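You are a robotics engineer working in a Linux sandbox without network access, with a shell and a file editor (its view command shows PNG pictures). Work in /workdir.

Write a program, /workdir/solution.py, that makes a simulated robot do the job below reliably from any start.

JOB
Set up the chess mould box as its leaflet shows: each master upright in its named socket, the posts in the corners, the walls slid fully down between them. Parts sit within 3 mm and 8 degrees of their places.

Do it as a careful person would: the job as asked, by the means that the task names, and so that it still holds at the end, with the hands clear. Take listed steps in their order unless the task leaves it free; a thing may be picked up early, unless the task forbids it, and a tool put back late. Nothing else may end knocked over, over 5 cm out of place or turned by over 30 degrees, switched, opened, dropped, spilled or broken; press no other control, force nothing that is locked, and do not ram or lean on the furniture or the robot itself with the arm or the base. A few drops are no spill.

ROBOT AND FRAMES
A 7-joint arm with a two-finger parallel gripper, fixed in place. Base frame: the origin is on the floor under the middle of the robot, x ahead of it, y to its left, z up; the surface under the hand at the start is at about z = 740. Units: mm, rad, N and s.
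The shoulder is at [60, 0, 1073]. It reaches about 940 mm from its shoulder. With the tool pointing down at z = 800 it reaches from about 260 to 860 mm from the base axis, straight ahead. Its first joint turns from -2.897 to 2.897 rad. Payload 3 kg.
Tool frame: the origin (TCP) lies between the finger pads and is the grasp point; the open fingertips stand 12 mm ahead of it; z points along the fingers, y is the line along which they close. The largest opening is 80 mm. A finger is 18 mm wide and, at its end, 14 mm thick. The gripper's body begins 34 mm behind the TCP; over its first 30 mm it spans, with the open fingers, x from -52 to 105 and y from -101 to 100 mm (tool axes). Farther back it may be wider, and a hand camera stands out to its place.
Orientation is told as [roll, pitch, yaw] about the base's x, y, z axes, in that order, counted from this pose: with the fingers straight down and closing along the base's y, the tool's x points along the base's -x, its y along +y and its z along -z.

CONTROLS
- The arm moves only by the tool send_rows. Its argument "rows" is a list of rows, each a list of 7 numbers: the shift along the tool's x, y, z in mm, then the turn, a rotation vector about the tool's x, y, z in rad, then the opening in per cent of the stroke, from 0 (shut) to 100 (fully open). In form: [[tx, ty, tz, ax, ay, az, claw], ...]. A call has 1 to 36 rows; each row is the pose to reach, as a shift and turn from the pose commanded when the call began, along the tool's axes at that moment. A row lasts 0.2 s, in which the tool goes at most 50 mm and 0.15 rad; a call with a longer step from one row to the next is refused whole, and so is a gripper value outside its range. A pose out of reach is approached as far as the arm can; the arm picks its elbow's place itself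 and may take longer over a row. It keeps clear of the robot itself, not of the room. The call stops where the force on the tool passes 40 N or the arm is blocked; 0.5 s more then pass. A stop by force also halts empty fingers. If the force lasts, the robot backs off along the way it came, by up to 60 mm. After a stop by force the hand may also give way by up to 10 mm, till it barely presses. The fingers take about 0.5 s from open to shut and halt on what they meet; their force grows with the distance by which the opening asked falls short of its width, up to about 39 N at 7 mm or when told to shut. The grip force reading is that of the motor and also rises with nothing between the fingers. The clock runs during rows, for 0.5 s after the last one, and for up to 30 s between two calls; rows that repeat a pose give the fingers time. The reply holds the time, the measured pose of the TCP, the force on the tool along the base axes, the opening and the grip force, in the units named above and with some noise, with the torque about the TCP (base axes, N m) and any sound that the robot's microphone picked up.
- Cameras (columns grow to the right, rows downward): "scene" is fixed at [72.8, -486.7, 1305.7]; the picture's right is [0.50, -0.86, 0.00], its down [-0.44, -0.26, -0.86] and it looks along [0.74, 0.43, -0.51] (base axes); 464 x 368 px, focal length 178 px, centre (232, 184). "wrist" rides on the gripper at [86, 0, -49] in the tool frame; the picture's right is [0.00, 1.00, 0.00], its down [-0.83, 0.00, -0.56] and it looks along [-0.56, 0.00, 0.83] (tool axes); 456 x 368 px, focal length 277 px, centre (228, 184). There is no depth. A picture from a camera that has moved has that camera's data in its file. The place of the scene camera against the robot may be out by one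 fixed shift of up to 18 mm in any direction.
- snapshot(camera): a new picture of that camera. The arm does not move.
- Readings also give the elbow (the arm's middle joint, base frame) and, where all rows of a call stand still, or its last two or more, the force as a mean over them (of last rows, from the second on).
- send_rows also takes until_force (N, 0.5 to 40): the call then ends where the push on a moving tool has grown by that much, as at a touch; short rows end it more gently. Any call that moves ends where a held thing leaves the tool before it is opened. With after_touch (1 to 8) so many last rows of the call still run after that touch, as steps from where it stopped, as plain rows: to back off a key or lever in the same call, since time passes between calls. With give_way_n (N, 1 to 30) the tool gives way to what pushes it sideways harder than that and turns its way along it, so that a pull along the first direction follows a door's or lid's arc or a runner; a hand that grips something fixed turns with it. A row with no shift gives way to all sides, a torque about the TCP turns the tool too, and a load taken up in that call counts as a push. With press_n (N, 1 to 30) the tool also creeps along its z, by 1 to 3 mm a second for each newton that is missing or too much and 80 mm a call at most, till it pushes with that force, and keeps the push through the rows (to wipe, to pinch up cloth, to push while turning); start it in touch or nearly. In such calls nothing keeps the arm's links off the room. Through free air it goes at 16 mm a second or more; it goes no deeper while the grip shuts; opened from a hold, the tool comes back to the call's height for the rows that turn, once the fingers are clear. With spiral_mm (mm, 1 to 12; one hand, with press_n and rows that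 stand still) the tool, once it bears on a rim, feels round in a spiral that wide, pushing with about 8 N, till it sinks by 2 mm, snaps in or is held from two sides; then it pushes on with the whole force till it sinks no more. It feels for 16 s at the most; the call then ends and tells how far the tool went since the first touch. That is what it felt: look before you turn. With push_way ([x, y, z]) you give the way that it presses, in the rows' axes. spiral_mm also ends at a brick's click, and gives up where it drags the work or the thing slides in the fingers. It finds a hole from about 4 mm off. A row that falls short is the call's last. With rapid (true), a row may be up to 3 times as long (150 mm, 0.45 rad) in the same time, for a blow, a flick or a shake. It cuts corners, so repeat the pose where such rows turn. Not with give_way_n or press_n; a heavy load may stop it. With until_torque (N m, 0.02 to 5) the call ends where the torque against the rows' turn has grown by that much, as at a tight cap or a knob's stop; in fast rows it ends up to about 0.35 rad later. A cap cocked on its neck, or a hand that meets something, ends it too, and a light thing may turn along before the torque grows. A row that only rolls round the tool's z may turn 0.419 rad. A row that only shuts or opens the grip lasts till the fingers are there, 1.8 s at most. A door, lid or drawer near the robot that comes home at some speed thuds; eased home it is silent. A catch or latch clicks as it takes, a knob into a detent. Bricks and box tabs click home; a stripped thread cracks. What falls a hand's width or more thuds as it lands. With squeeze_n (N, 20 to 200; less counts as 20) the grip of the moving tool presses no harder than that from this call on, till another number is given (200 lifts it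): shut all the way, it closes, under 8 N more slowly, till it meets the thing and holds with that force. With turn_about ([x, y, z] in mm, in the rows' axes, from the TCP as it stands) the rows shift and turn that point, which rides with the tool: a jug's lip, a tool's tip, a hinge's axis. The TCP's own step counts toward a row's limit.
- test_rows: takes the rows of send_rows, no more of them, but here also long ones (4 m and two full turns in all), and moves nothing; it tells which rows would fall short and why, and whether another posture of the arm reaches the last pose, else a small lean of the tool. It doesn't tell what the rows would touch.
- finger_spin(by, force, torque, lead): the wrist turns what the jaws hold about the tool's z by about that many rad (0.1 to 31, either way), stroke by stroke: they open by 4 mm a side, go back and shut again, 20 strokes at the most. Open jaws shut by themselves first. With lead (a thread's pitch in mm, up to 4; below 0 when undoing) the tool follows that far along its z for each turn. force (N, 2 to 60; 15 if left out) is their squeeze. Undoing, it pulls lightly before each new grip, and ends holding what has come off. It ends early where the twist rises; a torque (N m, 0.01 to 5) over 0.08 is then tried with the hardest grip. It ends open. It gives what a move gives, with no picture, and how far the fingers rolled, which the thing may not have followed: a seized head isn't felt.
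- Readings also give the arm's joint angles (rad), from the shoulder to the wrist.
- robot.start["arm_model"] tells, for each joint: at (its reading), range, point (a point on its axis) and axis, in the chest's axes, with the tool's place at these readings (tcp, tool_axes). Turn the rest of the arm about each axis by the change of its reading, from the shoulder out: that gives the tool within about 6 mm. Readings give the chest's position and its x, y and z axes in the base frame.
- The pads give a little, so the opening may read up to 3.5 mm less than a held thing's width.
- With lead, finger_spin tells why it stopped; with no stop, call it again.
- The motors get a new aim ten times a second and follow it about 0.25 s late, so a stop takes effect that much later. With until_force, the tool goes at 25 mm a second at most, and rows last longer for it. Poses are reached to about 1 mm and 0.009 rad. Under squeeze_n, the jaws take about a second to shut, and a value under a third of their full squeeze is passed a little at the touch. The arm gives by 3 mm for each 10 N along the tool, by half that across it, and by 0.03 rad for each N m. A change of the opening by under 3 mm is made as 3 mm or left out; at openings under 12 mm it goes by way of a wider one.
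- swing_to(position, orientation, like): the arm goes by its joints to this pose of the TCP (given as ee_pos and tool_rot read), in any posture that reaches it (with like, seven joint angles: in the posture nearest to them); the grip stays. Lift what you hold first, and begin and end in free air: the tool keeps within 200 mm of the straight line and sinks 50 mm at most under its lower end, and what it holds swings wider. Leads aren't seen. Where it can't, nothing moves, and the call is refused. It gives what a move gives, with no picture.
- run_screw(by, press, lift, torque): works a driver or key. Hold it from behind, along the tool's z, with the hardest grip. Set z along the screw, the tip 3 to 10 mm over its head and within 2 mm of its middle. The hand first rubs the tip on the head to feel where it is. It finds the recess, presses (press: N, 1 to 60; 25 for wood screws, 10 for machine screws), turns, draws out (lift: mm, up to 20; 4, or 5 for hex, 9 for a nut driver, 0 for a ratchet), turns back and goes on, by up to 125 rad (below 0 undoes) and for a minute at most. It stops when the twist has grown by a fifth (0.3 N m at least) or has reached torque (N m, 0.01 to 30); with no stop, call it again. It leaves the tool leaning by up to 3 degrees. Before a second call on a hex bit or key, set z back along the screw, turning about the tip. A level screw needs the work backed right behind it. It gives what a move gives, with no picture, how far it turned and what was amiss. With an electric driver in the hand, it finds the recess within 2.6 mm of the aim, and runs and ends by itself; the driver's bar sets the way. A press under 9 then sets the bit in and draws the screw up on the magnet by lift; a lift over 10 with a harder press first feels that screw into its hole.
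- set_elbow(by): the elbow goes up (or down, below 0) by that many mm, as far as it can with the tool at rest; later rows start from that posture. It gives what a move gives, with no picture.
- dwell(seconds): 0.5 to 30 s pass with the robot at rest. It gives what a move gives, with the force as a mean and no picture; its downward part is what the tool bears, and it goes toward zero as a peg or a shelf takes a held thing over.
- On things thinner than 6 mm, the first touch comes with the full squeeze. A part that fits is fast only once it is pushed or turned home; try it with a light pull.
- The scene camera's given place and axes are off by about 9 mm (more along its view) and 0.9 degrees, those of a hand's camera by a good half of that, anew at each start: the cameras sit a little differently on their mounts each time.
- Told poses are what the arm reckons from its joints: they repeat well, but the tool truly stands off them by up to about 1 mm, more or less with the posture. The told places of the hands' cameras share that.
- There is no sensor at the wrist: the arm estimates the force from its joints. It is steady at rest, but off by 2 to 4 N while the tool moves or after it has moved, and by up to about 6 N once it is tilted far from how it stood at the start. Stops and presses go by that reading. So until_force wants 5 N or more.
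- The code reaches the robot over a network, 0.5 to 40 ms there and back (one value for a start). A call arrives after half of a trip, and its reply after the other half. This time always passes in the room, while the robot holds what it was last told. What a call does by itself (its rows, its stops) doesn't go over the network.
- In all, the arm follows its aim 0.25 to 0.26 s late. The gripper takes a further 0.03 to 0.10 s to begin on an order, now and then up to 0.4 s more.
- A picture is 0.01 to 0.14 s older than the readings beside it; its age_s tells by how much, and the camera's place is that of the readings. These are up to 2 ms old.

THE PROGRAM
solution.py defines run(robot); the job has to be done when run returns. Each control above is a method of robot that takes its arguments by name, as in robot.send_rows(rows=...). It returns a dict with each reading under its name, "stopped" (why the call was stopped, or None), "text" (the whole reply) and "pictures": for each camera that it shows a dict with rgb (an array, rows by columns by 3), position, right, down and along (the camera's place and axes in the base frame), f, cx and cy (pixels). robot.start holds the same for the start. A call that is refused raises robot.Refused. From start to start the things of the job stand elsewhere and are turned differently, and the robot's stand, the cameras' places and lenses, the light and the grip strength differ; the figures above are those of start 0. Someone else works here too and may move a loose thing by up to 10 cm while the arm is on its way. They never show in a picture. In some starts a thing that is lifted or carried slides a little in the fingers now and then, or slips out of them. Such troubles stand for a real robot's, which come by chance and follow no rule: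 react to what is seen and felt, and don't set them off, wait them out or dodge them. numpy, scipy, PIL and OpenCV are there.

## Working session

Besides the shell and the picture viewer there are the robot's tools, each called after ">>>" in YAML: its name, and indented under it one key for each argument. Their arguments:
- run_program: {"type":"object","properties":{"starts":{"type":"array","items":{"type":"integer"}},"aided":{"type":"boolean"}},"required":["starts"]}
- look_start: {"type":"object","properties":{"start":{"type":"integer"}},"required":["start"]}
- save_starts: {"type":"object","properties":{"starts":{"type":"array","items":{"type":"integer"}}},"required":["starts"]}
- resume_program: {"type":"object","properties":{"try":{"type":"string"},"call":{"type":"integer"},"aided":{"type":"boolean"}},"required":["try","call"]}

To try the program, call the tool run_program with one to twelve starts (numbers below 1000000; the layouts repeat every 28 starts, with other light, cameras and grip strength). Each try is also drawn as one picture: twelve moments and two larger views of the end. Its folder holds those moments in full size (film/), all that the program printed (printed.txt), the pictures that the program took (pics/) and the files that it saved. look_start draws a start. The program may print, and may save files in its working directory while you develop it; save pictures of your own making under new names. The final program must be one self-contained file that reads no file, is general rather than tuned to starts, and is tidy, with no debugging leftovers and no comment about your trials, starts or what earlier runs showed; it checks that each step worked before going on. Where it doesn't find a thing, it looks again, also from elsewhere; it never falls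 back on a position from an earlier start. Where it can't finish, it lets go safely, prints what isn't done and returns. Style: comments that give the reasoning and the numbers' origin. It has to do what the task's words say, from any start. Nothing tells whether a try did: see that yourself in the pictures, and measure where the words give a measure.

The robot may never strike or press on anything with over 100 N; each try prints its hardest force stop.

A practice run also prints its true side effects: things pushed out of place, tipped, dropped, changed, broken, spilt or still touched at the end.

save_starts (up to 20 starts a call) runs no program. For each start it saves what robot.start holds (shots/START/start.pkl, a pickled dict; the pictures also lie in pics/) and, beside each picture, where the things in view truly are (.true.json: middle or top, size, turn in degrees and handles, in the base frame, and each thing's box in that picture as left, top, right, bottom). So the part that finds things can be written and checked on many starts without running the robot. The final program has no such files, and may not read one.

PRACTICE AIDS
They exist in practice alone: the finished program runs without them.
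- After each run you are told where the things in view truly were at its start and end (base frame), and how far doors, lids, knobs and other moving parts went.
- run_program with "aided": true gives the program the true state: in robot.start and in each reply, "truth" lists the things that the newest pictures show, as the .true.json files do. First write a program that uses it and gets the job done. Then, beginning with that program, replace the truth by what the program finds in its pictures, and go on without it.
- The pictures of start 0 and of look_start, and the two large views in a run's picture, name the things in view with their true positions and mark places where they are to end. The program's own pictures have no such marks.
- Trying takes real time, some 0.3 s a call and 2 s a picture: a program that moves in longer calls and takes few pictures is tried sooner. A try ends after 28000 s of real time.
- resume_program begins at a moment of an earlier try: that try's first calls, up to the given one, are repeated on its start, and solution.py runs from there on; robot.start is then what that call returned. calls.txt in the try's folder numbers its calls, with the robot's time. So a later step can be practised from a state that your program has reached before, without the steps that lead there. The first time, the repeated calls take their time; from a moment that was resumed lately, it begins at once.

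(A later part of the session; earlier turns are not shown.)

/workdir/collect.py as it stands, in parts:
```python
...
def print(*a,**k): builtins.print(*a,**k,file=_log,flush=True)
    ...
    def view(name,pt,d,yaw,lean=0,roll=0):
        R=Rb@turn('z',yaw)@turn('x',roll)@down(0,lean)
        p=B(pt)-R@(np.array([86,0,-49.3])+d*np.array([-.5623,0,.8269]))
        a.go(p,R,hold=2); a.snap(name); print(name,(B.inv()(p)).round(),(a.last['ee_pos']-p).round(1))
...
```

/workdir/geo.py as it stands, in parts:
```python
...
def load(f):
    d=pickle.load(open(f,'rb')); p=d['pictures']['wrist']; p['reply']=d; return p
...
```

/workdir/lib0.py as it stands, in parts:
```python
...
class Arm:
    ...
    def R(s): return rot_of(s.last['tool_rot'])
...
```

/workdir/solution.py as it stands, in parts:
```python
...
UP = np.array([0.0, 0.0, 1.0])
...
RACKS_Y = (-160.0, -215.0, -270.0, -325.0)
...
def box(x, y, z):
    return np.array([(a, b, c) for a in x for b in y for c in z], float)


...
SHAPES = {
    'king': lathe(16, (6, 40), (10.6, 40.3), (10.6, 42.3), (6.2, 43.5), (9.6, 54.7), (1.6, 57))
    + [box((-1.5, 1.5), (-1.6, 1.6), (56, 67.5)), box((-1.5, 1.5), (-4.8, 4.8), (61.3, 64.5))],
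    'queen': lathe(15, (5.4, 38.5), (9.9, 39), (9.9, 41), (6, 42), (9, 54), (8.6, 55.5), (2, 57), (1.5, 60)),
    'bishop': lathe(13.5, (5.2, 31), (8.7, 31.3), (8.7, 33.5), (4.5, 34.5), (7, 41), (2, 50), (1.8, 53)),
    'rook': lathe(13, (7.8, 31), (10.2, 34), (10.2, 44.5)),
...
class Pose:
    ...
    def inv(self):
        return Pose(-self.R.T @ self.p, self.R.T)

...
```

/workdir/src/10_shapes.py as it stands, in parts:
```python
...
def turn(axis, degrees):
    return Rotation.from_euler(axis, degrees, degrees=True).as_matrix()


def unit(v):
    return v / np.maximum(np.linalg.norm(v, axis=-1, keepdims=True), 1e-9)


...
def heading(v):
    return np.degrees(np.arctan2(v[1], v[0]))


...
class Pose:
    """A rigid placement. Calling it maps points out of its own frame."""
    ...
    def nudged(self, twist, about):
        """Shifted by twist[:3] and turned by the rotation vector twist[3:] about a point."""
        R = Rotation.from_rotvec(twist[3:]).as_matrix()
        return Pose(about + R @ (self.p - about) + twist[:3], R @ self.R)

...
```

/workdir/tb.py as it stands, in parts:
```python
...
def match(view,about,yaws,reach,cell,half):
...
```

```bash
cd /workdir; cat > src/20_vision.py <<'E'


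# ------------------------------------------------------------------------------ seeing

# Where the hand camera is said to sit in the tool's frame (from the robot's data sheet).
MOUNT = Pose([86.0, 0.0, -49.3], np.array([[0, 1, 0], [-0.8269, 0, -0.5623], [-0.5623, 0, 0.8269]]).T)


def fingers(opening):
    """Both fingers as convex pieces in the tool's frame: the pad and the slanted link above it."""
    pad = box((-9, 9), (0, 14), (-10, 12))
    link = np.vstack([box((-9, 9), (1, 14), (-9,)), box((-12, 12), (8, 34), (-34,))])
    return [(piece + [0, opening / 2, 0]) * [1, side, 1] for piece in (pad, link) for side in (1, -1)]


class View:
    """A picture with its camera. `frame` maps the robot's frame to the one that is worked in."""

    def __init__(self, picture, frame=Pose(), correction=Pose(), opening=None):
        u, _, v = np.linalg.svd(np.array([picture['right'], picture['down'], picture['along']]).T)
        self.told = frame * Pose(picture['position'], u @ v)
        self.camera = self.told * correction
        self.tool = self.told * MOUNT.inv()
        self.f, self.centre = picture['f'], np.array([picture['cx'], picture['cy']]) - 0.5
        self.rgb = np.asarray(picture['rgb'], np.float32)
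        self.hand = [] if opening is None else [self.tool(piece) for piece in fingers(opening)]
        self.looks_like = {}

    def project(self, points, camera=None):
        camera = camera or self.camera
        local = (points - camera.p) @ camera.R
        return local[..., :2] / np.maximum(local[..., 2:], 1.0) * self.f + self.centre

    def depth(self, points):
        return (points - self.camera.p) @ self.camera.R[:, 2]

    def nearest(self, pieces):
        """For each pixel, how near the hand or one of these convex pieces comes to the camera."""
        image = np.full(self.rgb.shape[:2], 1e4, np.float32)
        for piece in sorted(self.hand + pieces, key=lambda piece: -self.depth(piece).mean()):
            if self.depth(piece).min() > 5:
                hull = cv2.convexHull(np.rint(self.project(piece)).astype(np.int32))
                cv2.fillConvexPoly(image, hull, float(self.depth(piece).mean()))
        image = cv2.erode(image, np.ones((5, 5)))
        image[:3] = image[-3:] = image[:, :3] = image[:, -3:] = 0
        return image


def sample(image, uv):
    """The image's values at these pixel positions; zero outside."""
    shape = uv.shape[:-1]
    flat = np.asarray(uv, np.float32).reshape(-1, 2)
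    rows = np.resize(flat, (len(flat) // 1024 + 1, 1024, 2))
    values = cv2.remap(image, rows, None, cv2.INTER_LINEAR)
    return values.reshape(-1, *image.shape[2:])[:len(flat)].reshape(*shape, *image.shape[2:])


def along_edges(view, starts, ends, spacing):
    """Points about `spacing` pixels apart on these lines, with the lines' normals in the picture."""
    step = view.project(ends) - view.project(starts)
    length = np.minimum(np.linalg.norm(step, axis=1), 600)
    total = np.cumsum(length)
    marks = np.arange(spacing / 2, total[-1], spacing)
    k = np.searchsorted(total, marks)
    part = 1 - (total[k] - marks) / length[k]
    return starts[k] + part[:, None] * (ends - starts)[k], unit(step[k])[:, ::-1] * [1, -1], k


def outline(view, kind, pose, spacing=3.0):
    """Points on the part's silhouette (in the part's frame) and its outward normals in the picture."""
    pieces = [pose(piece) for piece in SHAPES[kind]]
    flat = [view.project(piece).astype(np.float32) for piece in pieces]
    hulls = [cv2.convexHull(uv, returnPoints=False)[:, 0] for uv in flat]
    starts = np.vstack([piece[hull] for piece, hull in zip(pieces, hulls)])
    ends = np.vstack([piece[np.roll(hull, -1)] for piece, hull in zip(pieces, hulls)])
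    points, normals, _ = along_edges(view, starts, ends, spacing)
    beyond = view.project(points) + 0.4 * normals
    free = np.ones(len(points), bool)
    for uv, hull in zip(flat, hulls):
        a = uv[hull]
        out = (np.roll(a, -1, 0) - a)[:, ::-1] * [1, -1]
        free &= (beyond @ out.T > (a * out).sum(1)).any(1)
    return pose.inv()(points[free]), normals[free]


def rectangle(x, y, half_x, half_y, z):
    return np.array([(x + a * half_x, y + b * half_y, z) for a, b in ((1, 1), (1, -1), (-1, -1), (-1, 1))])


# The base's rim, its four holes and its yellow label, which is the only one brighter inside.
BASE_MARKS = np.array([rectangle(0, 0, BASE_X, BASE_Y, 0)]
                      + [rectangle(a * POST_X, b * POST_Y, 10.4, 10.4, 0) for a in (1, -1) for b in (1, -1)]
                      + [rectangle(-68, 0, 5.1, 30.1, 0.9)])


def base_marks(view, pose):
    """Like outline, for the base; the normals point from dark to bright."""
    starts, ends = pose(BASE_MARKS.reshape(-1, 3)), pose(np.roll(BASE_MARKS, -1, 1).reshape(-1, 3))
    points, normals, k = along_edges(view, starts, ends, 4.0)
    facing = (np.cross(UP, ends - starts)[k] * (view.camera.p - points)).sum(1) > 0
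    keep = ~((k < 4) & facing)          # where the side shows, the rim is dark on dark
    normals[k >= 20] *= -1
    return pose.inv()(points[keep]), normals[keep]


def nearest_edges(view, uv, normals, window, kind):
    """Offsets along the normals to the likeliest edge within the window, and how clear it is."""
    s = np.arange(-window - 3, window + 3.1, 0.5)
    line = uv[:, None] + normals[:, None] * s[:, None]
    aside = normals[:, None, ::-1] * [1, -1]
    colours = (sample(view.rgb, line - aside) + sample(view.rgb, line) + sample(view.rgb, line + aside)) / 3
    slope = 2 * ndimage.gaussian_filter1d(colours, 1.3, axis=1, order=1)
    if kind == 'base':
        strength = np.maximum(slope.mean(2), 0)
        fitting = 1.0
    else:
        strength = np.sqrt((slope ** 2).mean(2))
        like = sample(view.looks_like[kind], line)
        fitting = np.clip(0.3 + np.roll(like, 4, 1) - 0.8 * np.roll(like, -4, 1), 0.03, 1)
    peak = (strength >= np.roll(strength, 1, 1)) & (strength > np.roll(strength, -1, 1)) & (abs(s) <= window)
    merit = peak * fitting * strength ** 2 / (strength ** 2 + 25)
    i = (merit * np.exp(-0.5 * (s / window) ** 2)).argmax(1).clip(1, len(s) - 2)
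    a, b, c = (strength[np.arange(len(i)), i + d] for d in (-1, 0, 1))
    offset = s[i] + 0.25 * np.clip((a - c) / np.minimum(a - 2 * b + c, -1e-6), -2, 2)
    return offset, merit[np.arange(len(i)), i]


def match_edges(view, kind, pose, window, nearest):
    """The visible model points, their normals, the edges found for them and those edges' merits."""
    points, normals = base_marks(view, pose) if kind == 'base' else outline(view, kind, pose)
    uv = view.project(pose(points))
    seen = (view.depth(pose(points)) > 5) & (sample(nearest, uv) > view.depth(pose(points)) - 3)
    offset, merit = nearest_edges(view, uv[seen], normals[seen], window, kind)
    return points[seen], normals[seen], uv[seen] + offset[:, None] * normals[seen], merit


def solve(misfit, x, weight, scale):
    """Robust least squares; x is in standard deviations, which keeps unseen directions at zero."""
    slopes = np.array([(misfit(x + 1e-3 * e) - misfit(x)) / 1e-3 for e in np.eye(len(x))]).T
    for _ in range(4):
        r = misfit(x)
        w = weight / (1 + (r / scale) ** 2) / scale ** 2
        x = x - np.linalg.solve(slopes.T * w @ slopes + np.eye(len(x)), slopes.T * w @ r + x)
    return x
E
cat > dev.py <<'E'
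import glob,pickle,time,json,sys
for _f in sorted(glob.glob('/workdir/src/[1-2]*.py')): exec(compile(open(_f).read(),_f,'exec'))
from PIL import Image
np.set_printoptions(suppress=True,precision=2,linewidth=170)
STARTS=[1,4,7,13,14,20,24,26]
def ld(s,n): return pickle.load(open(f'/workdir/runs/012_start{s}/{n}.pkl','rb'))
def true_frame(s):
    T=json.load(open(glob.glob(f'/workdir/shots/{s%28}/**/*scene.true.json',recursive=True)[0]))['things']
    ws=[t for t in T if 'wall' in t['name']]; psi=ws[0]['yaw']; O=np.mean([t['centre'] for t in ws],0)+turn('z',psi)@[0,242.5,0]; O[2]=765
    B=Pose(O,turn('z',psi))
    return B,[(next(k for k in SHAPES if k in t['name']),B.inv()*Pose([*t['centre'][:2],749],turn('z',t['yaw']))) for t in T]
def draw(view,things,scale=1,hand=False):
    im=cv2.resize(view.rgb.astype(np.uint8),None,fx=scale,fy=scale,interpolation=cv2.INTER_CUBIC)
    for k,p in things:
        X=(base_marks(view,p) if k=='base' else outline(view,k,p,3/scale*2))[0]
        for u in (view.project(p(X))+.5)*scale-.5:
            if abs(u).max()<5000: cv2.circle(im,tuple(np.rint(u).astype(int).tolist()),0,(255,0,255),-1)
    if hand:
        for h in view.hand: cv2.polylines(im,[cv2.convexHull(np.rint((view.project(h)+.5)*scale-.5).astype(np.int32))],True,(0,255,255))
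    return im[::-1,::-1]
def sheet(ims,cols,name='v/a.png'):
    ims=list(ims); ims+=[ims[0]*0]*(-len(ims)%cols)
    Image.fromarray(np.vstack([np.hstack(ims[i:i+cols]) for i in range(0,len(ims),cols)])).save('/workdir/'+name)
E
cat > tc.py <<'E'
from dev import *
def calibrate(views,base,windows=(9,6,4,2,2)):
    spread=np.array([8,8,8,1e-3,1e-3,.03,6,6,6,.012,.012,.012])
    x=np.zeros(12); zero=np.zeros(3)
    at=lambda x:(base.nudged((x*spread)[:6],base.p),Pose().nudged((x*spread)[6:],zero))
    near=[v.nearest([]) for v in views]
    for w in windows:
        for v in views: v.camera=v.told*at(x)[1]
        M=[match_edges(v,'base',at(x)[0],w,n) for v,n in zip(views,near)]
        def misfit(x):
            b,c=at(x); return np.concatenate([((v.project(b(P),v.told*c)-uv)*N).sum(1) for v,(P,N,uv,_) in zip(views,M)])
        wt=np.concatenate([m[3] for m in M]); x=solve(misfit,x,wt,w/5)
    r=misfit(x); return at(x),x*spread,np.median(abs(r[wt>.2])),np.mean((abs(r)<1)&(wt>.1))
if __name__=='__main__':
  cal={}
  for s in STARTS:
    B,_=true_frame(s)
    for names in ('01234567','1245','1457','1367','12457'):
        V=[View(ld(s,'c'+n)['pictures']['wrist'],B.inv(),opening=80) for n in names]
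        t=time.time(); bc,x,r,q=calibrate(V,Pose())
        if len(names)==8: x0=x; cal[s]=[(p.p,p.R) for p in bc]; print(s,x[:3],np.degrees(x[5]).round(2),x[6:9],np.degrees(x[9:]),'%.2f %.2f %.1fs'%(r,q,time.time()-t))
        else: print('      ',names,(x-x0)[[0,1,2,6,7,8]],np.degrees((x-x0)[9:]))
  pickle.dump(cal,open('cal.pkl','wb'))
E
python3 tc.py
```

```text
1 [ 1.27 -1.61 -0.01] 0.42 [2.76 2.06 3.42] [0.13 0.2  0.33] 0.17 0.89 0.1s
       1245 [-0.06  0.08 -0.04 -1.36 -0.09 -0.11] [-0.02  0.32 -0.18]
       1457 [ 0.18 -0.05 -0.19 -1.04  0.12  0.44] [ 0.04  0.25 -0.26]
       1367 [ 0.05 -0.1   0.02 -0.4   0.41  0.11] [ 0.09  0.09 -0.04]
       12457 [ 0.04 -0.01 -0.07 -1.18 -0.05  0.06] [-0.    0.27 -0.31]
4 [-0.42 -0.69 -0.54] 0.21 [ 0.98  1.09 -2.54] [-0.45 -0.05 -0.66] 0.15 0.89 0.1s
       1245 [ 0.    0.02 -0.27  0.   -0.02 -0.06] [ 0.03 -0.02  0.2 ]
       1457 [ 0.08 -0.03 -0.31  0.46 -0.05  0.3 ] [ 0.02 -0.12  0.1 ]
       1367 [  2.22  -2.47  -6.76  -0.65 -10.33  13.79] [-1.77  0.14 -0.42]
       12457 [ 0.03  0.01 -0.28  0.33  0.04  0.14] [ 0.05 -0.09  0.13]
7 [ 0.86 -0.51  0.34] 0.29 [ 3.24 -0.98 -1.4 ] [ 0.63  0.47 -0.1 ] 0.16 0.88 0.1s
       1245 [-0.12 -0.05  0.03  0.17 -0.37  0.04] [-0.08 -0.03  0.  ]
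       1457 [-0.02 -0.12 -0.01 -0.08 -0.28  0.12] [-0.05  0.02 -0.02]
       1367 [ 0.04 -0.01 -0.07  1.04 -0.18  0.1 ] [-0.04 -0.22  0.43]
       12457 [-0.09 -0.15  0.02 -0.01 -0.62  0.02] [-0.13 -0.01 -0.03]
13 [ 0.53 -0.47 -0.74] 0.67 [ 2.24  3.91 13.29] [-0.06  0.06 -0.46] 0.20 0.86 0.1s
       1245 [-0.15  0.03 -0.18 -1.82 -0.57  0.1 ] [-0.11  0.46 -0.43]
       1457 [ 0.15 -0.23 -0.21 -1.89 -0.4   0.47] [-0.09  0.43 -0.53]
       1367 [ -1.06  -0.85  -2.96   1.77 -18.63  -4.43] [-2.76 -0.78 -0.65]
       12457 [ 0.04 -0.11 -0.15 -1.95 -0.33  0.13] [-0.06  0.44 -0.54]
14 [-0.31 -0.3  -0.33] 0.25 [3.   3.94 0.57] [ 0.03 -0.02 -0.28] 0.16 0.89 0.1s
       1245 [-0.32  0.15  0.15  0.45 -0.29 -0.23] [-0.05 -0.05  0.12]
       1457 [ 0.05 -0.11  0.12  0.32 -0.1  -0.01] [-0.06 -0.08 -0.01]
       1367 [  2.07  -2.06  -7.41  -0.9  -10.98  13.78] [-1.82  0.18 -0.37]
       12457 [-0.07  0.02  0.13  0.06 -0.03 -0.17] [-0.02 -0.02  0.02]Traceback (most recent call last):
  File "/workdir/tc.py", line 17, in <module>
    B,_=true_frame(s)
        ~~~~~~~~~~^^^
  File "/workdir/dev.py", line 11, in true_frame
    return B,[(next(k for k in SHAPES if k in t['name']),B.inv()*Pose([*t['centre'][:2],749],turn('z',t['yaw']))) for t in T]
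               ~~~~^^^^^^^^^^^^^^^^^^^^^^^^^^^^^^^^^^^^^
StopIteration
```

```bash
cd /workdir; sed -i "s/for t in T\]$/for t in T if any(k in t['name'] for k in SHAPES)]/" dev.py; cat > tc.py <<'E'
from dev import *
def fit_base(views,pose,spread,windows):
    near=[v.nearest([]) for v in views]; x=np.zeros(6); at=lambda x:pose.nudged(x*spread,pose.p)
    for w in windows:
        M=[match_edges(v,'base',at(x),w,n) for v,n in zip(views,near)]
        mis=lambda x:np.concatenate([((v.project(at(x)(P))-uv)*N).sum(1) for v,(P,N,uv,_) in zip(views,M)])
        wt=np.concatenate([m[3] for m in M]); x=solve(mis,x,wt,w/5)
    return at(x),M,np.mean((abs(mis(x))<1)&(wt>.1))
def calibrate(views,base):
    spread=np.array([8,8,8,1e-3,1e-3,.03,6,6,6,.012,.012,.012])
    x=np.zeros(12); zero=np.zeros(3)
    at=lambda x:(base.nudged((x*spread)[:6],base.p),Pose().nudged((x*spread)[6:],zero))
    F=[fit_base([v],base,np.array([8,8,8,.01,.01,.02]),(20,14,8,4,2,2)) for v in views]; M=[f[1][0] for f in F]
    def misfit(x):
        b,c=at(x); return np.concatenate([((v.project(b(P),v.told*c)-uv)*N).sum(1) for v,(P,N,uv,_) in zip(views,M)])
    wt=np.concatenate([m[3] for m in M])
    for sc in (4,1,.5): x=solve(misfit,x,wt,sc)
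    r=misfit(x); return at(x),x*spread,np.median(abs(r[wt>.2])),min(f[2] for f in F)
if __name__=='__main__':
  cal={}
  for s in STARTS:
    B,_=true_frame(s)
    for names in ('01234567','12457','2457'):
        V=[View(ld(s,'c'+n)['pictures']['wrist'],B.inv(),opening=80) for n in names]
        t=time.time(); bc,x,r,q=calibrate(V,Pose())
        if len(names)==8:
            x0=x; cal[s]=[(p.p,p.R) for p in bc]; print(s,x[:3],np.degrees(x[5]).round(2),x[6:9],np.degrees(x[9:]),'%.2f %.2f %.1fs'%(r,q,time.time()-t))
            o=[]
            for v in V:
                v.camera=v.told*bc[1]; p=fit_base([v],bc[0],np.array([8,8,1e-3,1e-5,1e-5,.02]),(4,2,2))[0]; o.append([*(p.p-bc[0].p)[:2],heading(p.R[:,0])-heading(bc[0].R[:,0])])
            if s in(4,13): print(np.array(o).T)
        else: print('      ',names,(x-x0)[[0,1,2,6,7,8]],np.degrees((x-x0)[[5,9,10,11]]))
  pickle.dump(cal,open('cal.pkl','wb'))
E
python3 tc.py
```

```text
1 [ 1.26 -1.62 -0.07] 0.49 [2.53 2.12 3.46] [0.15 0.26 0.28] 0.21 0.64 0.1s
       12457 [ 0.    0.04  0.02 -0.77  0.17 -0.11] [ 0.2   0.04  0.18 -0.15]
       2457 [ 0.    0.07  0.04 -0.84  0.16 -0.16] [ 0.23  0.03  0.19 -0.17]
4 [-0.41 -0.67 -0.65] 0.19 [ 1.04  0.92 -2.4 ] [-0.47 -0.06 -0.63] 0.18 0.63 0.1s
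[[ 0.04 -0.12 -0.04  0.01  0.07  0.16 -0.25  0.17]
 [-0.05 -0.18  0.04 -0.5   0.16  0.23  0.   -0.03]
 [-0.01 -0.01 -0.04  0.03 -0.04 -0.03  0.05 -0.  ]]
       12457 [ 0.02  0.02 -0.16  0.3   0.21 -0.01] [-0.16  0.07 -0.08  0.13]
       2457 [ 0.07  0.05 -0.13  0.23 -0.04  0.12] [-0.14  0.01 -0.07  0.11]
7 [ 0.89 -0.59  0.33] 0.31 [ 3.23 -0.93 -1.26] [ 0.64  0.47 -0.13] 0.21 0.55 0.1s
       12457 [-0.11 -0.06  0.03  0.09 -0.59 -0.1 ] [-0.06 -0.12 -0.03  0.04]
       2457 [-0.06 -0.06  0.04  0.04 -0.9  -0.04] [-0.02 -0.18 -0.02 -0.02]
13 [ 0.53 -0.5  -0.79] 0.6 [ 2.31  3.92 13.37] [-0.05  0.03 -0.39] 0.22 0.62 0.1s
[[ 0.04 -0.06 -0.13  0.09 -0.89  0.62 -0.14  0.28]
 [ 0.24  0.05 -0.03  0.08 -0.14 -0.05  0.09 -0.09]
 [-0.04 -0.02  0.01  0.   -0.03 -0.    0.01  0.06]]
       12457 [-0.   -0.06 -0.08 -1.77 -0.2  -0.04] [ 0.6  -0.04  0.4  -0.46]
       2457 [ 0.03 -0.07 -0.09 -1.8  -0.33 -0.08] [ 0.57 -0.06  0.41 -0.41]
14 [-0.36 -0.24 -0.32] 0.24 [3.   4.   0.44] [ 0.05 -0.02 -0.26] 0.19 0.59 0.1s
       12457 [-0.05  0.02  0.13  0.05  0.04 -0.14] [-0.02 -0.   -0.01  0.02]
       2457 [-0.02  0.02  0.12  0.08 -0.14 -0.05] [-0.01 -0.03 -0.02  0.  ]
20 [ 1.06 -1.9  -2.4 ] 0.39 [-2.24 -1.13  4.54] [-1.15 -0.18 -0.15] 0.61 0.59 0.1s
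       12457 [-1.17  1.49  2.09 -1.66  2.6  -5.84] [0.06 0.41 0.35 0.04]
       2457 [-1.18  1.48  2.06 -1.56  2.71 -5.89] [0.02 0.44 0.32 0.07]
24 [0.23 0.95 0.07] -0.02 [3.17 1.95 7.5 ] [-0.17 -0.51  0.24] 0.13 0.67 0.1s
       12457 [ 0.01  0.06  0.15  0.14  0.   -0.08] [-0.03 -0.03 -0.02  0.03]
       2457 [ 0.02  0.03  0.13  0.26 -0.04 -0.04] [-0.04 -0.03 -0.05  0.03]
26 [-1.39  0.91  0.18] 0.18 [ 0.8   5.05 -0.48] [-0.64  0.1   0.45] 0.28 0.59 0.1s
       12457 [ 0.13  0.13  0.16  1.17 -0.27 -0.1 ] [-0.39 -0.12 -0.26  0.33]
       2457 [ 0.23  0.25  0.1   0.91 -0.6   0.24] [-0.34 -0.17 -0.21  0.29]
```

```bash
cd /workdir; cat >> src/20_vision.py <<'E'


# Ways in which a fit may move a thing: twists (shift, rotation vector), each one standard deviation long.
def ways(shift, rotation, axes=np.eye(3)):
    twists = np.zeros((6, 6))
    twists[:3, :3], twists[3:, 3:] = axes * shift, axes * np.radians(rotation)
    return twists[:, twists.any(0)]


def misfits(views, matches, pose, correction=None):
    return np.concatenate([((view.project(pose(points), correction and view.told * correction) - uv) * normals).sum(1)
                           for view, (points, normals, uv, _) in zip(views, matches)])


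def fit(kind, pose, views, twists, windows=(6, 4, 2, 2), others=(), about=None):
    """Moves the model onto the pictures' edges. Gives its pose and the share of its outline that agrees."""
    about = pose([0, 0, HEIGHT.get(kind, 0) / 2]) if about is None else about
    nearest = [view.nearest(list(others)) for view in views]
    x = np.zeros(twists.shape[1])
    for window in windows:
        matches = [match_edges(view, kind, pose.nudged(twists @ x, about), window, near)
                   for view, near in zip(views, nearest)]
        merit = np.concatenate([match[3] for match in matches])
        if len(merit) < 15:
            return pose, 0.0
        x = solve(lambda x: misfits(views, matches, pose.nudged(twists @ x, about)), x, merit, window / 4)
    pose = pose.nudged(twists @ x, about)
    return pose, float(np.mean(np.exp(-misfits(views, matches, pose) ** 2 / 3) * np.minimum(merit / 0.4, 1)))


def match_plan(view, guess, yaws, reach, cell, half):
    """Correlates a rough plan of the board with the picture, laid flat. Gives the score and the board."""
    def grid(margin):
        return np.meshgrid(*[np.arange(-h - margin, h + margin + 0.1, cell) for h in half], indexing='ij')

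    x, y = grid(0)
    table = (80, 100, 85)
    plan = np.full((*x.shape, 3), table, np.float32)
    plan[(x > BOARD_X[0]) & (x < BOARD_X[1]) & (abs(y) < BOARD_Y[1])] = (210, 175, 125)
    plan[(abs(x) < BASE_X) & (abs(y) < BASE_Y)] = (62, 62, 68)
    plan[(abs(x + 68) < 5) & (abs(y) < 30)] = (200, 160, 50)
    plan[(abs(x - 10) < 60) & (y < -150) & (y > -335)] = (185, 115, 60)
    x, y = grid(reach)
    results = []
    for yaw in yaws:
        pose = guess * Pose(R=turn('z', yaw))
        uv = view.project(pose(np.dstack([x, y, np.full(x.shape, -5.0)]))).astype(np.float32)
        flat = cv2.remap(view.rgb, uv, None, cv2.INTER_LINEAR, borderValue=table)
        _, score, _, (j, i) = cv2.minMaxLoc(cv2.matchTemplate(flat, plan, cv2.TM_CCOEFF_NORMED))
        results.append((score, pose * Pose([i * cell - reach, j * cell - reach, 0])))
    return max(results, key=lambda result: result[0])


def calibrate(close_views, all_views, base):
    """The base's pose and the camera's true seat on the hand, from pictures taken all round the base."""
    spread = np.array([20, 20, 8, 1e-3, 1e-3, 0.1, 7, 7, 7, 0.012, 0.012, 0.012])

    def unpack(x):
        return base.nudged((x * spread)[:6], base.p), Pose().nudged((x * spread)[6:], np.zeros(3))

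    def adjust(x, views, matches, scale):
        merit = np.concatenate([match[3] for match in matches])
        return solve(lambda x: misfits(views, matches, *unpack(x)), x, merit, scale)

    # Until the seat is known, each picture puts the base somewhere else, so each finds its own edges.
    views, matches = [], []
    for view in close_views:
        _, own = match_plan(view, base, (-3, 0, 3), 30, 2, (96, 122))
        own, share = fit('base', own, [view], ways([5, 5, 8], [0.6, 0.6, 2]), (9, 6, 4, 2, 2))
        if share > 0.4:
            views.append(view)
            matches.append(match_edges(view, 'base', own, 2, view.nearest([])))
    if len(views) < 3:
        return None
    x = adjust(adjust(np.zeros(12), views, matches, 20), views, matches, 1)
    for window in (5, 3, 2):
        for view in all_views:
            view.camera = view.told * unpack(x)[1]
        matches = [match_edges(view, 'base', unpack(x)[0], window, view.nearest([])) for view in all_views]
        x = adjust(x, all_views, matches, window / 4)
    return unpack(x)
E
cat > tc.py <<'E'
from dev import *
cal={}
for s in STARTS:
    B,_=true_frame(s)
    for k,(cl,ex) in enumerate([('c1 c2 c3 c4 c5 c6 c7','c0 m0 m1 m2 w0 w1'),('c2 c4 c5 c7','c0 m0 m1 w0 w1'),('c2 c4 c5 c7','m0 w0')]):
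        L=lambda names:[View(ld(s,n)['pictures']['wrist'],B.inv(),opening=80) for n in names.split()]
        V=L(cl); A=V+L(ex); t=time.time(); b,c=calibrate(V,A,Pose([8,-6,0],turn('z',2)))
        x=np.r_[b.p,heading(b.R[:,0]),c.p,np.degrees(Rotation.from_matrix(c.R).as_rotvec())]
        if k==0: x0=x; cal[s]=[(p.p,p.R) for p in (b,c)]; print(s,x,np.array([fit('base',b,[v],ways([.01]*3,[0]*3),(2,))[1] for v in A]))
        else: print('   ',x-x0)
pickle.dump(cal,open('cal.pkl','wb'))
E
python3 tc.py
```

```text
1 [ 1.26 -1.66  0.04 -0.11  3.22  2.49  3.36  0.21  0.08  0.86] [0.88 0.91 0.76 0.77 0.92 0.85 0.93 0.92 0.98 0.86 0.91 0.97 0.61]
    [-0.    0.03  0.03  0.02 -0.27 -0.28 -0.1  -0.07  0.05 -0.01]
    [ 0.    0.07  0.03 -0.01 -0.26 -0.13 -0.12 -0.04  0.05  0.02]
4 [-0.39 -0.8  -0.54 -0.03  1.33  1.25 -2.43 -0.42 -0.14 -0.43] [0.76 0.81 0.7  0.78 0.88 0.8  0.88 0.91 0.94 0.79 0.95 0.91 0.55]
    [ 0.    0.08 -0.27  0.01 -0.46 -0.48  0.13 -0.06  0.08 -0.01]
    [ 0.02  0.15 -0.24  0.01 -0.36 -0.45  0.07 -0.05  0.06 -0.01]
7 [ 2.9  -3.09 -1.84  0.02  4.54 -4.15  7.32  0.03  0.16  0.1 ] [0.61 0.63 0.57 0.63 0.65 0.62 0.73 0.68 0.52 0.35 0.91 0.86 0.38]
    [-2.06  2.47  2.17 -0.11 -0.63  2.96 -8.73  0.59  0.16  0.1 ]
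    [-2.09  2.44  2.16 -0.11 -0.48  3.   -8.74  0.6   0.12  0.09]
13 [  9.43  -9.49 -16.85  -0.12   1.4   -5.06  20.29  -0.82   0.59   0.16] [0.36 0.15 0.19 0.41 0.49 0.25 0.4  0.41 0.5  0.31 0.37 0.47 0.37]
    [-1.32 -1.34 -0.33  0.09  1.63 -0.91 -4.67  0.12 -0.2   0.17]
    [-0.4  -0.21 -0.18 -0.31  1.34 -2.35 -1.6  -0.32 -0.18  0.11]
14 [-0.2  -0.44 -0.58 -0.03  3.7   3.78  1.13  0.01 -0.18 -0.04] [0.51 0.52 0.45 0.58 0.64 0.47 0.54 0.8  0.75 0.43 0.88 0.71 0.33]
    [-0.14  0.22  0.4  -0.   -0.23 -0.01 -0.72 -0.02  0.05 -0.  ]
    [-0.16  0.2   0.41  0.   -0.01  0.06 -0.75 -0.   -0.   -0.02]
20 [ 0.01 -0.6  -0.75 -0.07 -2.67  0.9  -0.38 -0.81 -0.11  0.36] [0.51 0.5  0.41 0.53 0.57 0.46 0.51 0.76 0.77 0.33 0.87 0.7  0.33]
    [-0.15  0.16  0.42  0.04 -0.31  0.5  -1.01  0.06  0.05 -0.05]
    [-0.15  0.17  0.42 -0.01 -0.18  0.54 -1.03  0.07  0.03 -0.01]
24 [ 0.24  0.95  0.03  0.03  3.19  1.78  7.59 -0.2  -0.51  0.18] [0.9  0.96 0.8  0.85 0.97 0.91 0.96 0.94 0.99 0.92 0.97 0.99 0.65]
    [ 0.02  0.03  0.17 -0.    0.12  0.1  -0.09 -0.   -0.02 -0.01]
    [ 0.01  0.04  0.17  0.02  0.16  0.12 -0.13  0.01 -0.03 -0.02]
26 [-1.26  0.76  0.07  0.03  1.28  5.3   0.07 -0.58 -0.01  0.58] [0.79 0.83 0.71 0.79 0.88 0.78 0.72 0.85 0.96 0.81 0.9  0.97 0.53]
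    [ 0.07  0.33  0.32  0.11 -0.78 -0.18 -0.39 -0.09  0.19 -0.02]
    [ 0.02  0.43  0.26 -0.01  0.42  0.03 -0.58 -0.03 -0.07  0.  ]
```

```bash
cd /workdir; cat > t6.py <<'E'
from dev import *
ims=[]
for s,names in ((13,'c2 c4 c5 c7'),(7,'c1 c3 c6 c7'),(20,'c2 c4 c6 c7')):
    B,_=true_frame(s)
    for n in names.split():
        v=View(ld(s,n)['pictures']['wrist'],B.inv(),opening=80)
        sc,own=match_plan(v,Pose([8,-6,0],turn('z',2)),(-3,0,3),30,2,(96,122)); o2,q=fit('base',own,[v],ways([5,5,8],[.6,.6,2]),(9,6,4,2,2))
        print(s,n,'%.2f'%sc,own.p,heading(own.R[:,0]).round(),o2.p,'%.2f'%q); ims.append(cv2.resize(draw(v,[('base',o2)],hand=True),None,fx=.8,fy=.8,interpolation=cv2.INTER_AREA))
sheet(ims,4)
E
python3 t6.py
```

```text
13 c2 0.57 [  9.65 -26.03   0.  ] -1.0 [  8.06 -25.51  -0.94] 0.27
13 c4 0.61 [ -0.28 -21.86   0.  ] -1.0 [  0.87 -21.35  -5.32] 0.43
13 c5 0.63 [  3.9  -11.93   0.  ] -1.0 [ 1.43 -8.53 -1.32] 0.56
13 c7 0.69 [ 0.04 -3.86  0.  ] -1.0 [1.48 6.95 5.18] 0.51
7 c1 0.69 [ 11.86 -14.07   0.  ] -1.0 [ 1.45 -9.01  7.02] 0.76
7 c3 0.72 [13.96 -8.1   0.  ] -1.0 [ 8.39 -7.99  7.31] 0.56
7 c6 0.76 [ -0.14 -13.86   0.  ] -1.0 [-1.7  -6.58  7.96] 0.69
7 c7 0.76 [ -0.14 -13.86   0.  ] -1.0 [-2.65 -3.59  5.51] 0.82
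20 c2 0.71 [ -0.14 -13.86   0.  ] -1.0 [-2.91 -4.68 -0.07] 0.79
20 c4 0.72 [-3.93 -1.79  0.  ] -1.0 [-3.59  4.29 -2.88] 0.83
20 c6 0.80 [6.11 0.03 0.  ] -1.0 [3.86 2.73 5.21] 0.70
20 c7 0.86 [2.18 4.1  0.  ] -1.0 [3.39 5.17 0.14] 0.81
```

View /workdir/v/a.png

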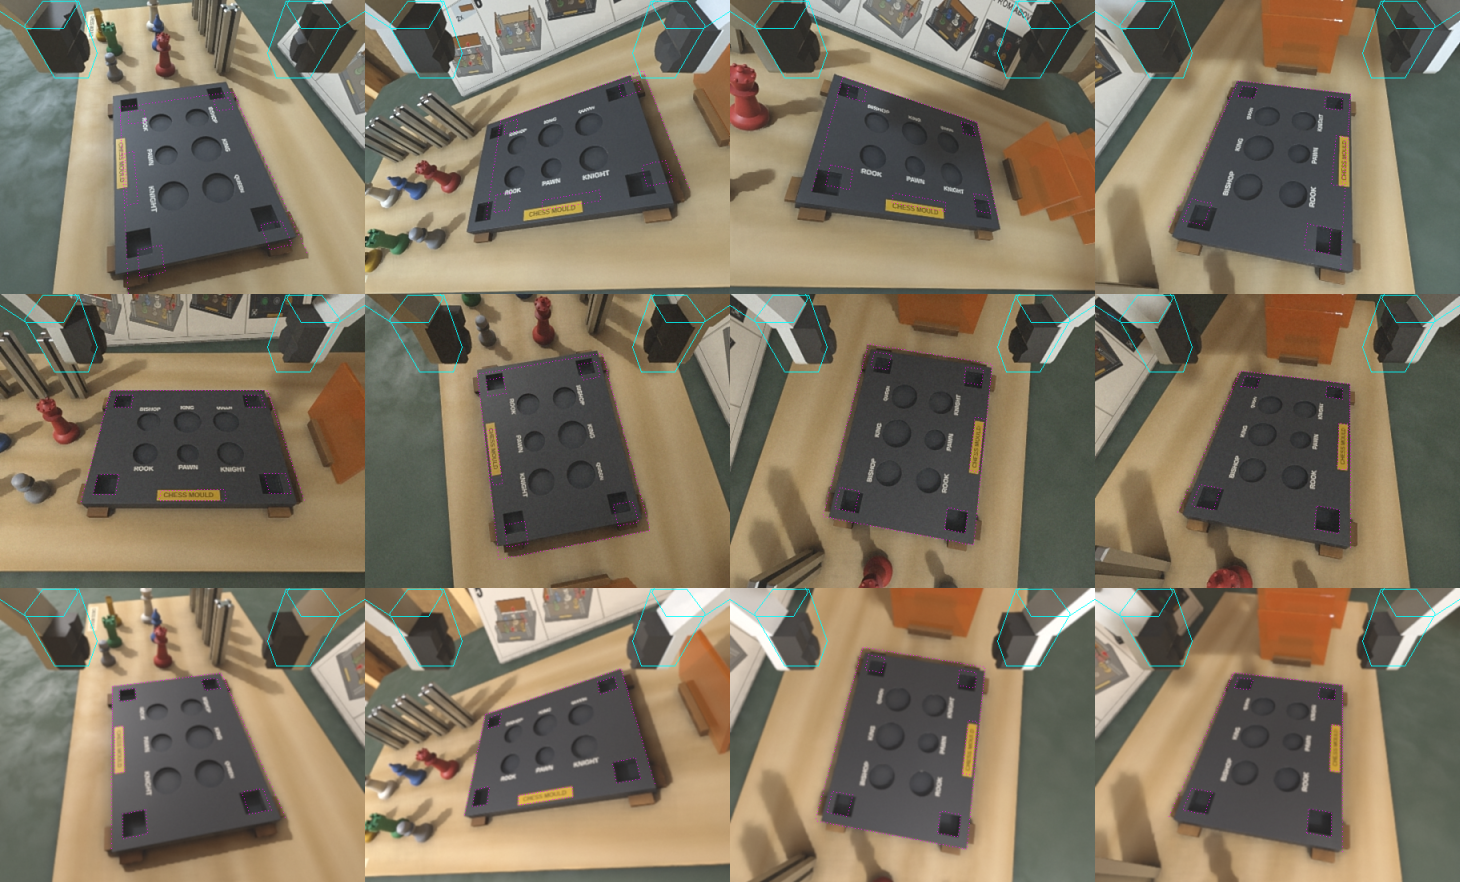

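```bash
cd /workdir; python3 - <<'E'
s=open('src/20_vision.py').read()
s=s.replace("""        strength = np.maximum(slope.mean(2), 0)
        fitting = 1.0
""","""        strength = np.maximum(slope.mean(2), 0)
        warm = np.log((colours[..., 0] + 5) / (colours[..., 2] + 5))     # wood is warm even in shadow
        fitting = np.clip((0.42 - np.roll(warm, 5, 1)) / 0.2, 0.03, 1)
""")
s=s.replace("""    plan[(abs(x + 68) < 5) & (abs(y) < 30)] = (200, 160, 50)
""","""    plan[(abs(x + 68) < 5) & (abs(y) < 30)] = (200, 160, 50)
    plan[(abs(abs(x) - POST_X) < 10) & (abs(abs(y) - POST_Y) < 10)] = (35, 35, 38)
    plan[(abs(abs(x) - 44) < 3) & (abs((y + 23) % 46 - 23) < 12) & (abs(y) < 69)] = (115, 115, 118)   # lettering
""")
s=s.replace("np.full(x.shape, -5.0)","np.zeros(x.shape)")
s=s.replace("(-3, 0, 3), 30, 2, (96, 122))","(-3, -1.5, 0, 1.5, 3), 30, 2, (74, 88))")
open('src/20_vision.py','w').write(s)
E
python3 tc.py; cat > t6.py <<'E'
from dev import *
cal=pickle.load(open('cal.pkl','rb')); ims=[]
for s in STARTS:
    B,_=true_frame(s); b,c=[Pose(*p) for p in cal[s]]
    v=View(ld(s,'c1')['pictures']['wrist'],(B*b).inv(),c)
    x,y=np.meshgrid(np.arange(80,-80,-.7),np.arange(105,-105,-.7),indexing='ij')
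    ims.append(sample(v.rgb,v.project(np.dstack([x,y,0*x]))).astype(np.uint8))
sheet(ims,4)
E
python3 t6.py
```

```text
1 [ 1.26 -1.66  0.04 -0.11  3.21  2.49  3.36  0.21  0.08  0.86] [0.88 0.9  0.72 0.77 0.92 0.8  0.87 0.92 0.98 0.86 0.82 0.97 0.61]
    [-0.    0.04  0.03  0.02 -0.26 -0.28 -0.1  -0.07  0.05 -0.01]
    [ 0.01  0.07  0.03 -0.01 -0.25 -0.13 -0.12 -0.04  0.05  0.02]
4 [-0.41 -0.78 -0.49 -0.03  1.3   1.27 -2.53 -0.42 -0.13 -0.43] [0.87 0.92 0.72 0.84 0.93 0.81 0.88 0.92 0.99 0.85 0.9  0.99 0.62]
    [ 0.02  0.05 -0.32  0.01 -0.43 -0.51  0.23 -0.06  0.08 -0.01]
    [ 0.04  0.13 -0.29  0.01 -0.33 -0.48  0.17 -0.05  0.05 -0.01]
7 [ 0.86 -0.52  0.43 -0.06  4.05 -1.13 -1.5   0.6   0.29  0.2 ] [0.88 0.9  0.72 0.82 0.93 0.79 0.89 0.9  0.98 0.85 0.85 0.98 0.63]
    [-0.02 -0.1  -0.11 -0.02 -0.14 -0.06  0.1   0.02  0.02 -0.01]
    [-0.05 -0.13 -0.11 -0.02  0.01 -0.02  0.09  0.03 -0.02 -0.02]
13 [ 0.52 -0.54 -0.72 -0.11  3.13  4.01 13.34 -0.04 -0.18  0.28] [0.87 0.9  0.74 0.7  0.91 0.81 0.86 0.92 0.98 0.87 0.88 0.97 0.57]
    [ 0.03 -0.11  0.01  0.02 -0.32 -0.26 -0.07 -0.05  0.04  0.02]
    [ 0.04 -0.09  0.01 -0.05 -0.07 -0.31 -0.1  -0.06 -0.01  0.05]
14 [-0.32 -0.26 -0.27 -0.04  3.75  3.92  0.53  0.02 -0.19 -0.03] [0.86 0.9  0.73 0.83 0.94 0.8  0.87 0.91 0.98 0.84 0.88 0.98 0.59]
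    [-0.04  0.05  0.09  0.01 -0.28 -0.17 -0.09 -0.03  0.06 -0.01]
    [-0.05  0.04  0.1   0.01 -0.05 -0.11 -0.12 -0.02  0.   -0.02]
20 [-0.12 -0.43 -0.38 -0.03 -2.83  1.51 -1.3  -0.72 -0.09  0.33] [0.85 0.86 0.66 0.79 0.91 0.76 0.81 0.86 0.96 0.76 0.79 0.96 0.56]
    [-0.   -0.02  0.05 -0.   -0.16 -0.09 -0.12 -0.03  0.03 -0.01]
    [ 0.01  0.    0.05 -0.05 -0.04 -0.03 -0.14 -0.01  0.01  0.02]
24 [ 0.23  0.95  0.04  0.03  3.21  1.77  7.59 -0.2  -0.52  0.18] [0.9  0.96 0.77 0.85 0.97 0.86 0.9  0.94 0.99 0.92 0.92 0.99 0.66]
    [ 0.02  0.03  0.16 -0.    0.11  0.1  -0.08 -0.   -0.01 -0.01]
    [ 0.01  0.04  0.16  0.02  0.15  0.12 -0.13  0.01 -0.02 -0.02]
26 [-1.32  0.83  0.12  0.02  1.43  5.36 -0.13 -0.57 -0.04  0.58] [0.85 0.86 0.69 0.81 0.94 0.76 0.78 0.87 0.94 0.74 0.82 0.96 0.53]
    [ 0.11  0.27  0.27  0.12 -0.88 -0.24 -0.19 -0.1   0.21 -0.02]
    [ 0.06  0.37  0.2  -0.01  0.29 -0.04 -0.37 -0.04 -0.04  0.01]
```

View /workdir/v/a.png

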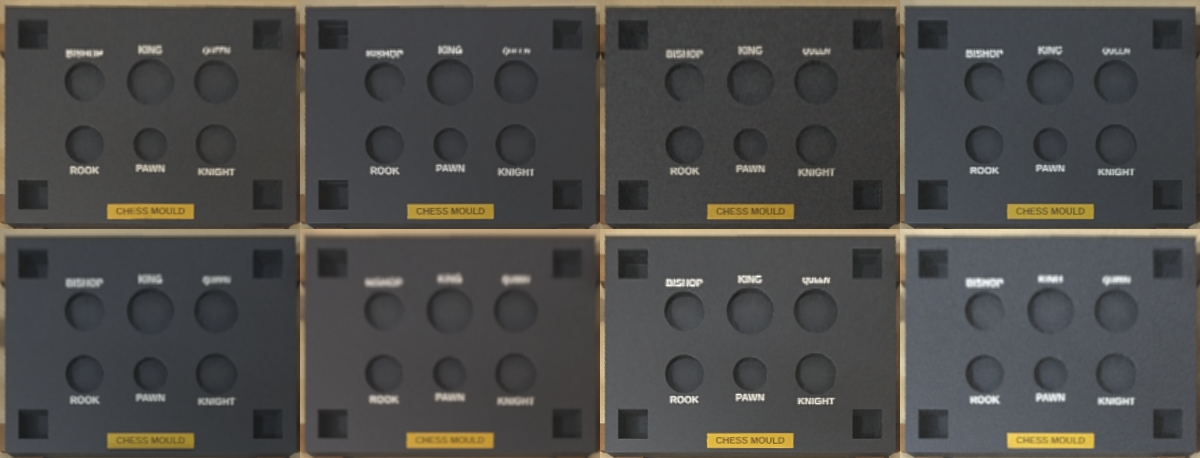

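```bash
cd /workdir; cat >> dev.py <<'E'
def setup(s):
    B,things=true_frame(s); b,c=[Pose(*p) for p in pickle.load(open('/workdir/cal.pkl','rb'))[s]]; F=(B*b).inv()
    def V(n):
        v=View(ld(s,n)['pictures']['wrist'],F,c,80 if n[0] in 'cmw' and len(n)==2 else 30 if n[:4] in('long','shor') else 44)
        if 'Palette' in globals() and n!='c2': v.looks_like=pal.sort(v.rgb)
        return v
    if 'Palette' in globals(): pal=Palette(V('c2'))
    return V,things
def mask(v,pieces):
    m=np.zeros(v.rgb.shape[:2],np.uint8)
    for p in pieces:
        if v.depth(p).min()>5: cv2.fillConvexPoly(m,cv2.convexHull(np.rint(v.project(p)).astype(np.int32)),1)
    return m
E
cat > t7.py <<'E'
from dev import *
import os
D={}; rng=np.random.default_rng(0)
for s in STARTS:
    V,things=setup(s); v=V('c2')
    x,y=np.meshgrid(np.arange(-60,60,3.),np.arange(-70,70,3.)); ref=np.median(sample(v.rgb,v.project(np.dstack([x,y,0*x]))).reshape(-1,3),0)
    x,y=np.meshgrid(np.r_[-125:-100:3.,100:170:3.],np.arange(-100,100,3.)); wood=np.median(sample(v.rgb,v.project(np.dstack([x,y,0*x-16]))).reshape(-1,3),0); print(s,ref,wood,np.log(wood/ref))
    for n in 'm0 m1 m2 w0 w1 king_hi king_lo pawn_hi pawn_lo post_hi post_lo knight_hi long_hi short_hi short_lo'.split():
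        if not os.path.exists(f'runs/012_start{s}/{n}.pkl'): continue
        v=V(n); ms=[(k,mask(v,[p(q) for q in SHAPES[k]])) for k,p in things]; hand=cv2.dilate(mask(v,v.hand),np.ones((15,15)))
        tot=sum(cv2.dilate(m,np.ones((5,5))) for k,m in ms)+hand*2; rgb=cv2.GaussianBlur(v.rgb,(0,0),.8)
        def add(k,m):
            px=rgb[m>0]
            if len(px): D.setdefault((k,s),[]).append(px[rng.integers(0,len(px),min(len(px),400))])
        for k,m in ms: add('wall' if k in WALLS else k,cv2.erode(m,np.ones((5,5)))*(tot==1))
        bm=mask(v,[box((-90,90),(-116,116),(-16,0))]); rk=mask(v,[box((-32,32),(y-13,y+13),(-16,-4)) for y in RACKS_Y])
        add('board',cv2.erode(mask(v,[box(BOARD_X,BOARD_Y,(-16,))]),np.ones((5,5)))*(tot==0)*(1-bm)*(1-rk))
        add('base',mask(v,[box((-60,74),(-100,100),(0,))])*(tot==0))
        add('rack',mask(v,[box((-28,28),(y-8,y+8),(-4,)) for y in RACKS_Y])*(hand==0))
        add('table',mask(v,[box((-220,-140),BOARD_Y,(-25,)),box(BOARD_X,(390,450),(-25,))])*(tot==0))
    D['ref',s]=ref; D['wood',s]=wood
pickle.dump(D,open('col.pkl','wb'))
import matplotlib; matplotlib.use('Agg'); import matplotlib.pyplot as P
E
python3 t7.py 2>&1 | tail -10; cat > t8.py <<'E'
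from dev import *
D=pickle.load(open('col.pkl','rb'))
C=dict(board=(230,200,150),table=(60,120,100),base=(0,0,0),wall=(255,120,0),post=(255,0,255),king=(0,220,255),pawn=(130,130,130),queen=(220,0,0),bishop=(0,0,255),rook=(0,180,0),knight=(200,200,0))
a=np.full((560,1400,3),255,np.uint8); rng=np.random.default_rng(0)
for k,c in C.items():
    F=[]
    for s in STARTS:
        px=np.vstack(D[k,s]); px=px[rng.integers(0,len(px),300)]; L=np.log((px+10)/(D['ref',s]+10)); F.append(np.c_[L[:,0]-L[:,1],L[:,2]-L[:,1],L.mean(1)])
    F=np.vstack(F); print(k,np.percentile(F,[5,50,95],0).T.round(2).tolist())
    for u,v,l in F:
        cv2.circle(a,(int(330+u*300),int(200-v*300)),0,c,-1); cv2.circle(a,(int(1000+(u-v)*260),int(380-l*280)),0,c,-1)
Image.fromarray(a).save('v/a.png')
E
python3 t8.py
```

```text
13 [80.79 85.85 91.55] [189.1  171.74 136.62] [0.85 0.69 0.4 ]
14 [75.21 79.7  85.14] [175.47 158.39 125.38] [0.85 0.69 0.39]
20 [87.73 86.01 87.61] [198.77 167.18 126.19] [0.82 0.66 0.36]
24 [100.12 101.94 103.81] [226.64 198.34 151.25] [0.82 0.67 0.38]
26 [ 93.92  99.72 107.62] [214.55 194.84 157.54] [0.83 0.67 0.38]
Traceback (most recent call last):
  File "/workdir/t7.py", line 23, in <module>
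    import matplotlib; matplotlib.use('Agg'); import matplotlib.pyplot as P
    ^^^^^^^^^^^^^^^^^
ModuleNotFoundError: No module named 'matplotlib'
board [[0.12, 0.15, 0.24], [-0.36, -0.29, -0.24], [-0.09, 0.5, 0.72]]
table [[-0.1, -0.08, -0.06], [-0.16, -0.13, -0.1], [-0.04, 0.15, 0.32]]
base [[-0.01, 0.01, 0.07], [-0.09, -0.01, 0.01], [-0.67, -0.2, -0.02]]
wall [[0.32, 0.46, 0.55], [-0.67, -0.55, -0.38], [-0.23, -0.02, 0.2]]
post [[0.04, 0.11, 0.15], [-0.26, -0.2, -0.08], [-0.45, 0.1, 0.43]]
king [[0.02, 0.05, 0.14], [-0.24, -0.09, -0.05], [0.04, 0.72, 0.95]]
pawn [[-0.02, 0.0, 0.11], [-0.16, 0.0, 0.03], [-0.25, 0.42, 0.65]]
queen [[0.49, 0.72, 0.81], [-0.18, -0.13, -0.07], [-0.49, -0.07, 0.27]]
bishop [[-0.29, -0.21, -0.01], [0.04, 0.32, 0.37], [-0.43, 0.13, 0.44]]
rook [[-0.5, -0.38, -0.11], [-0.41, -0.36, -0.24], [-0.41, 0.04, 0.36]]
knight [[0.16, 0.22, 0.3], [-1.01, -0.85, -0.48], [-0.21, 0.28, 0.57]]
```

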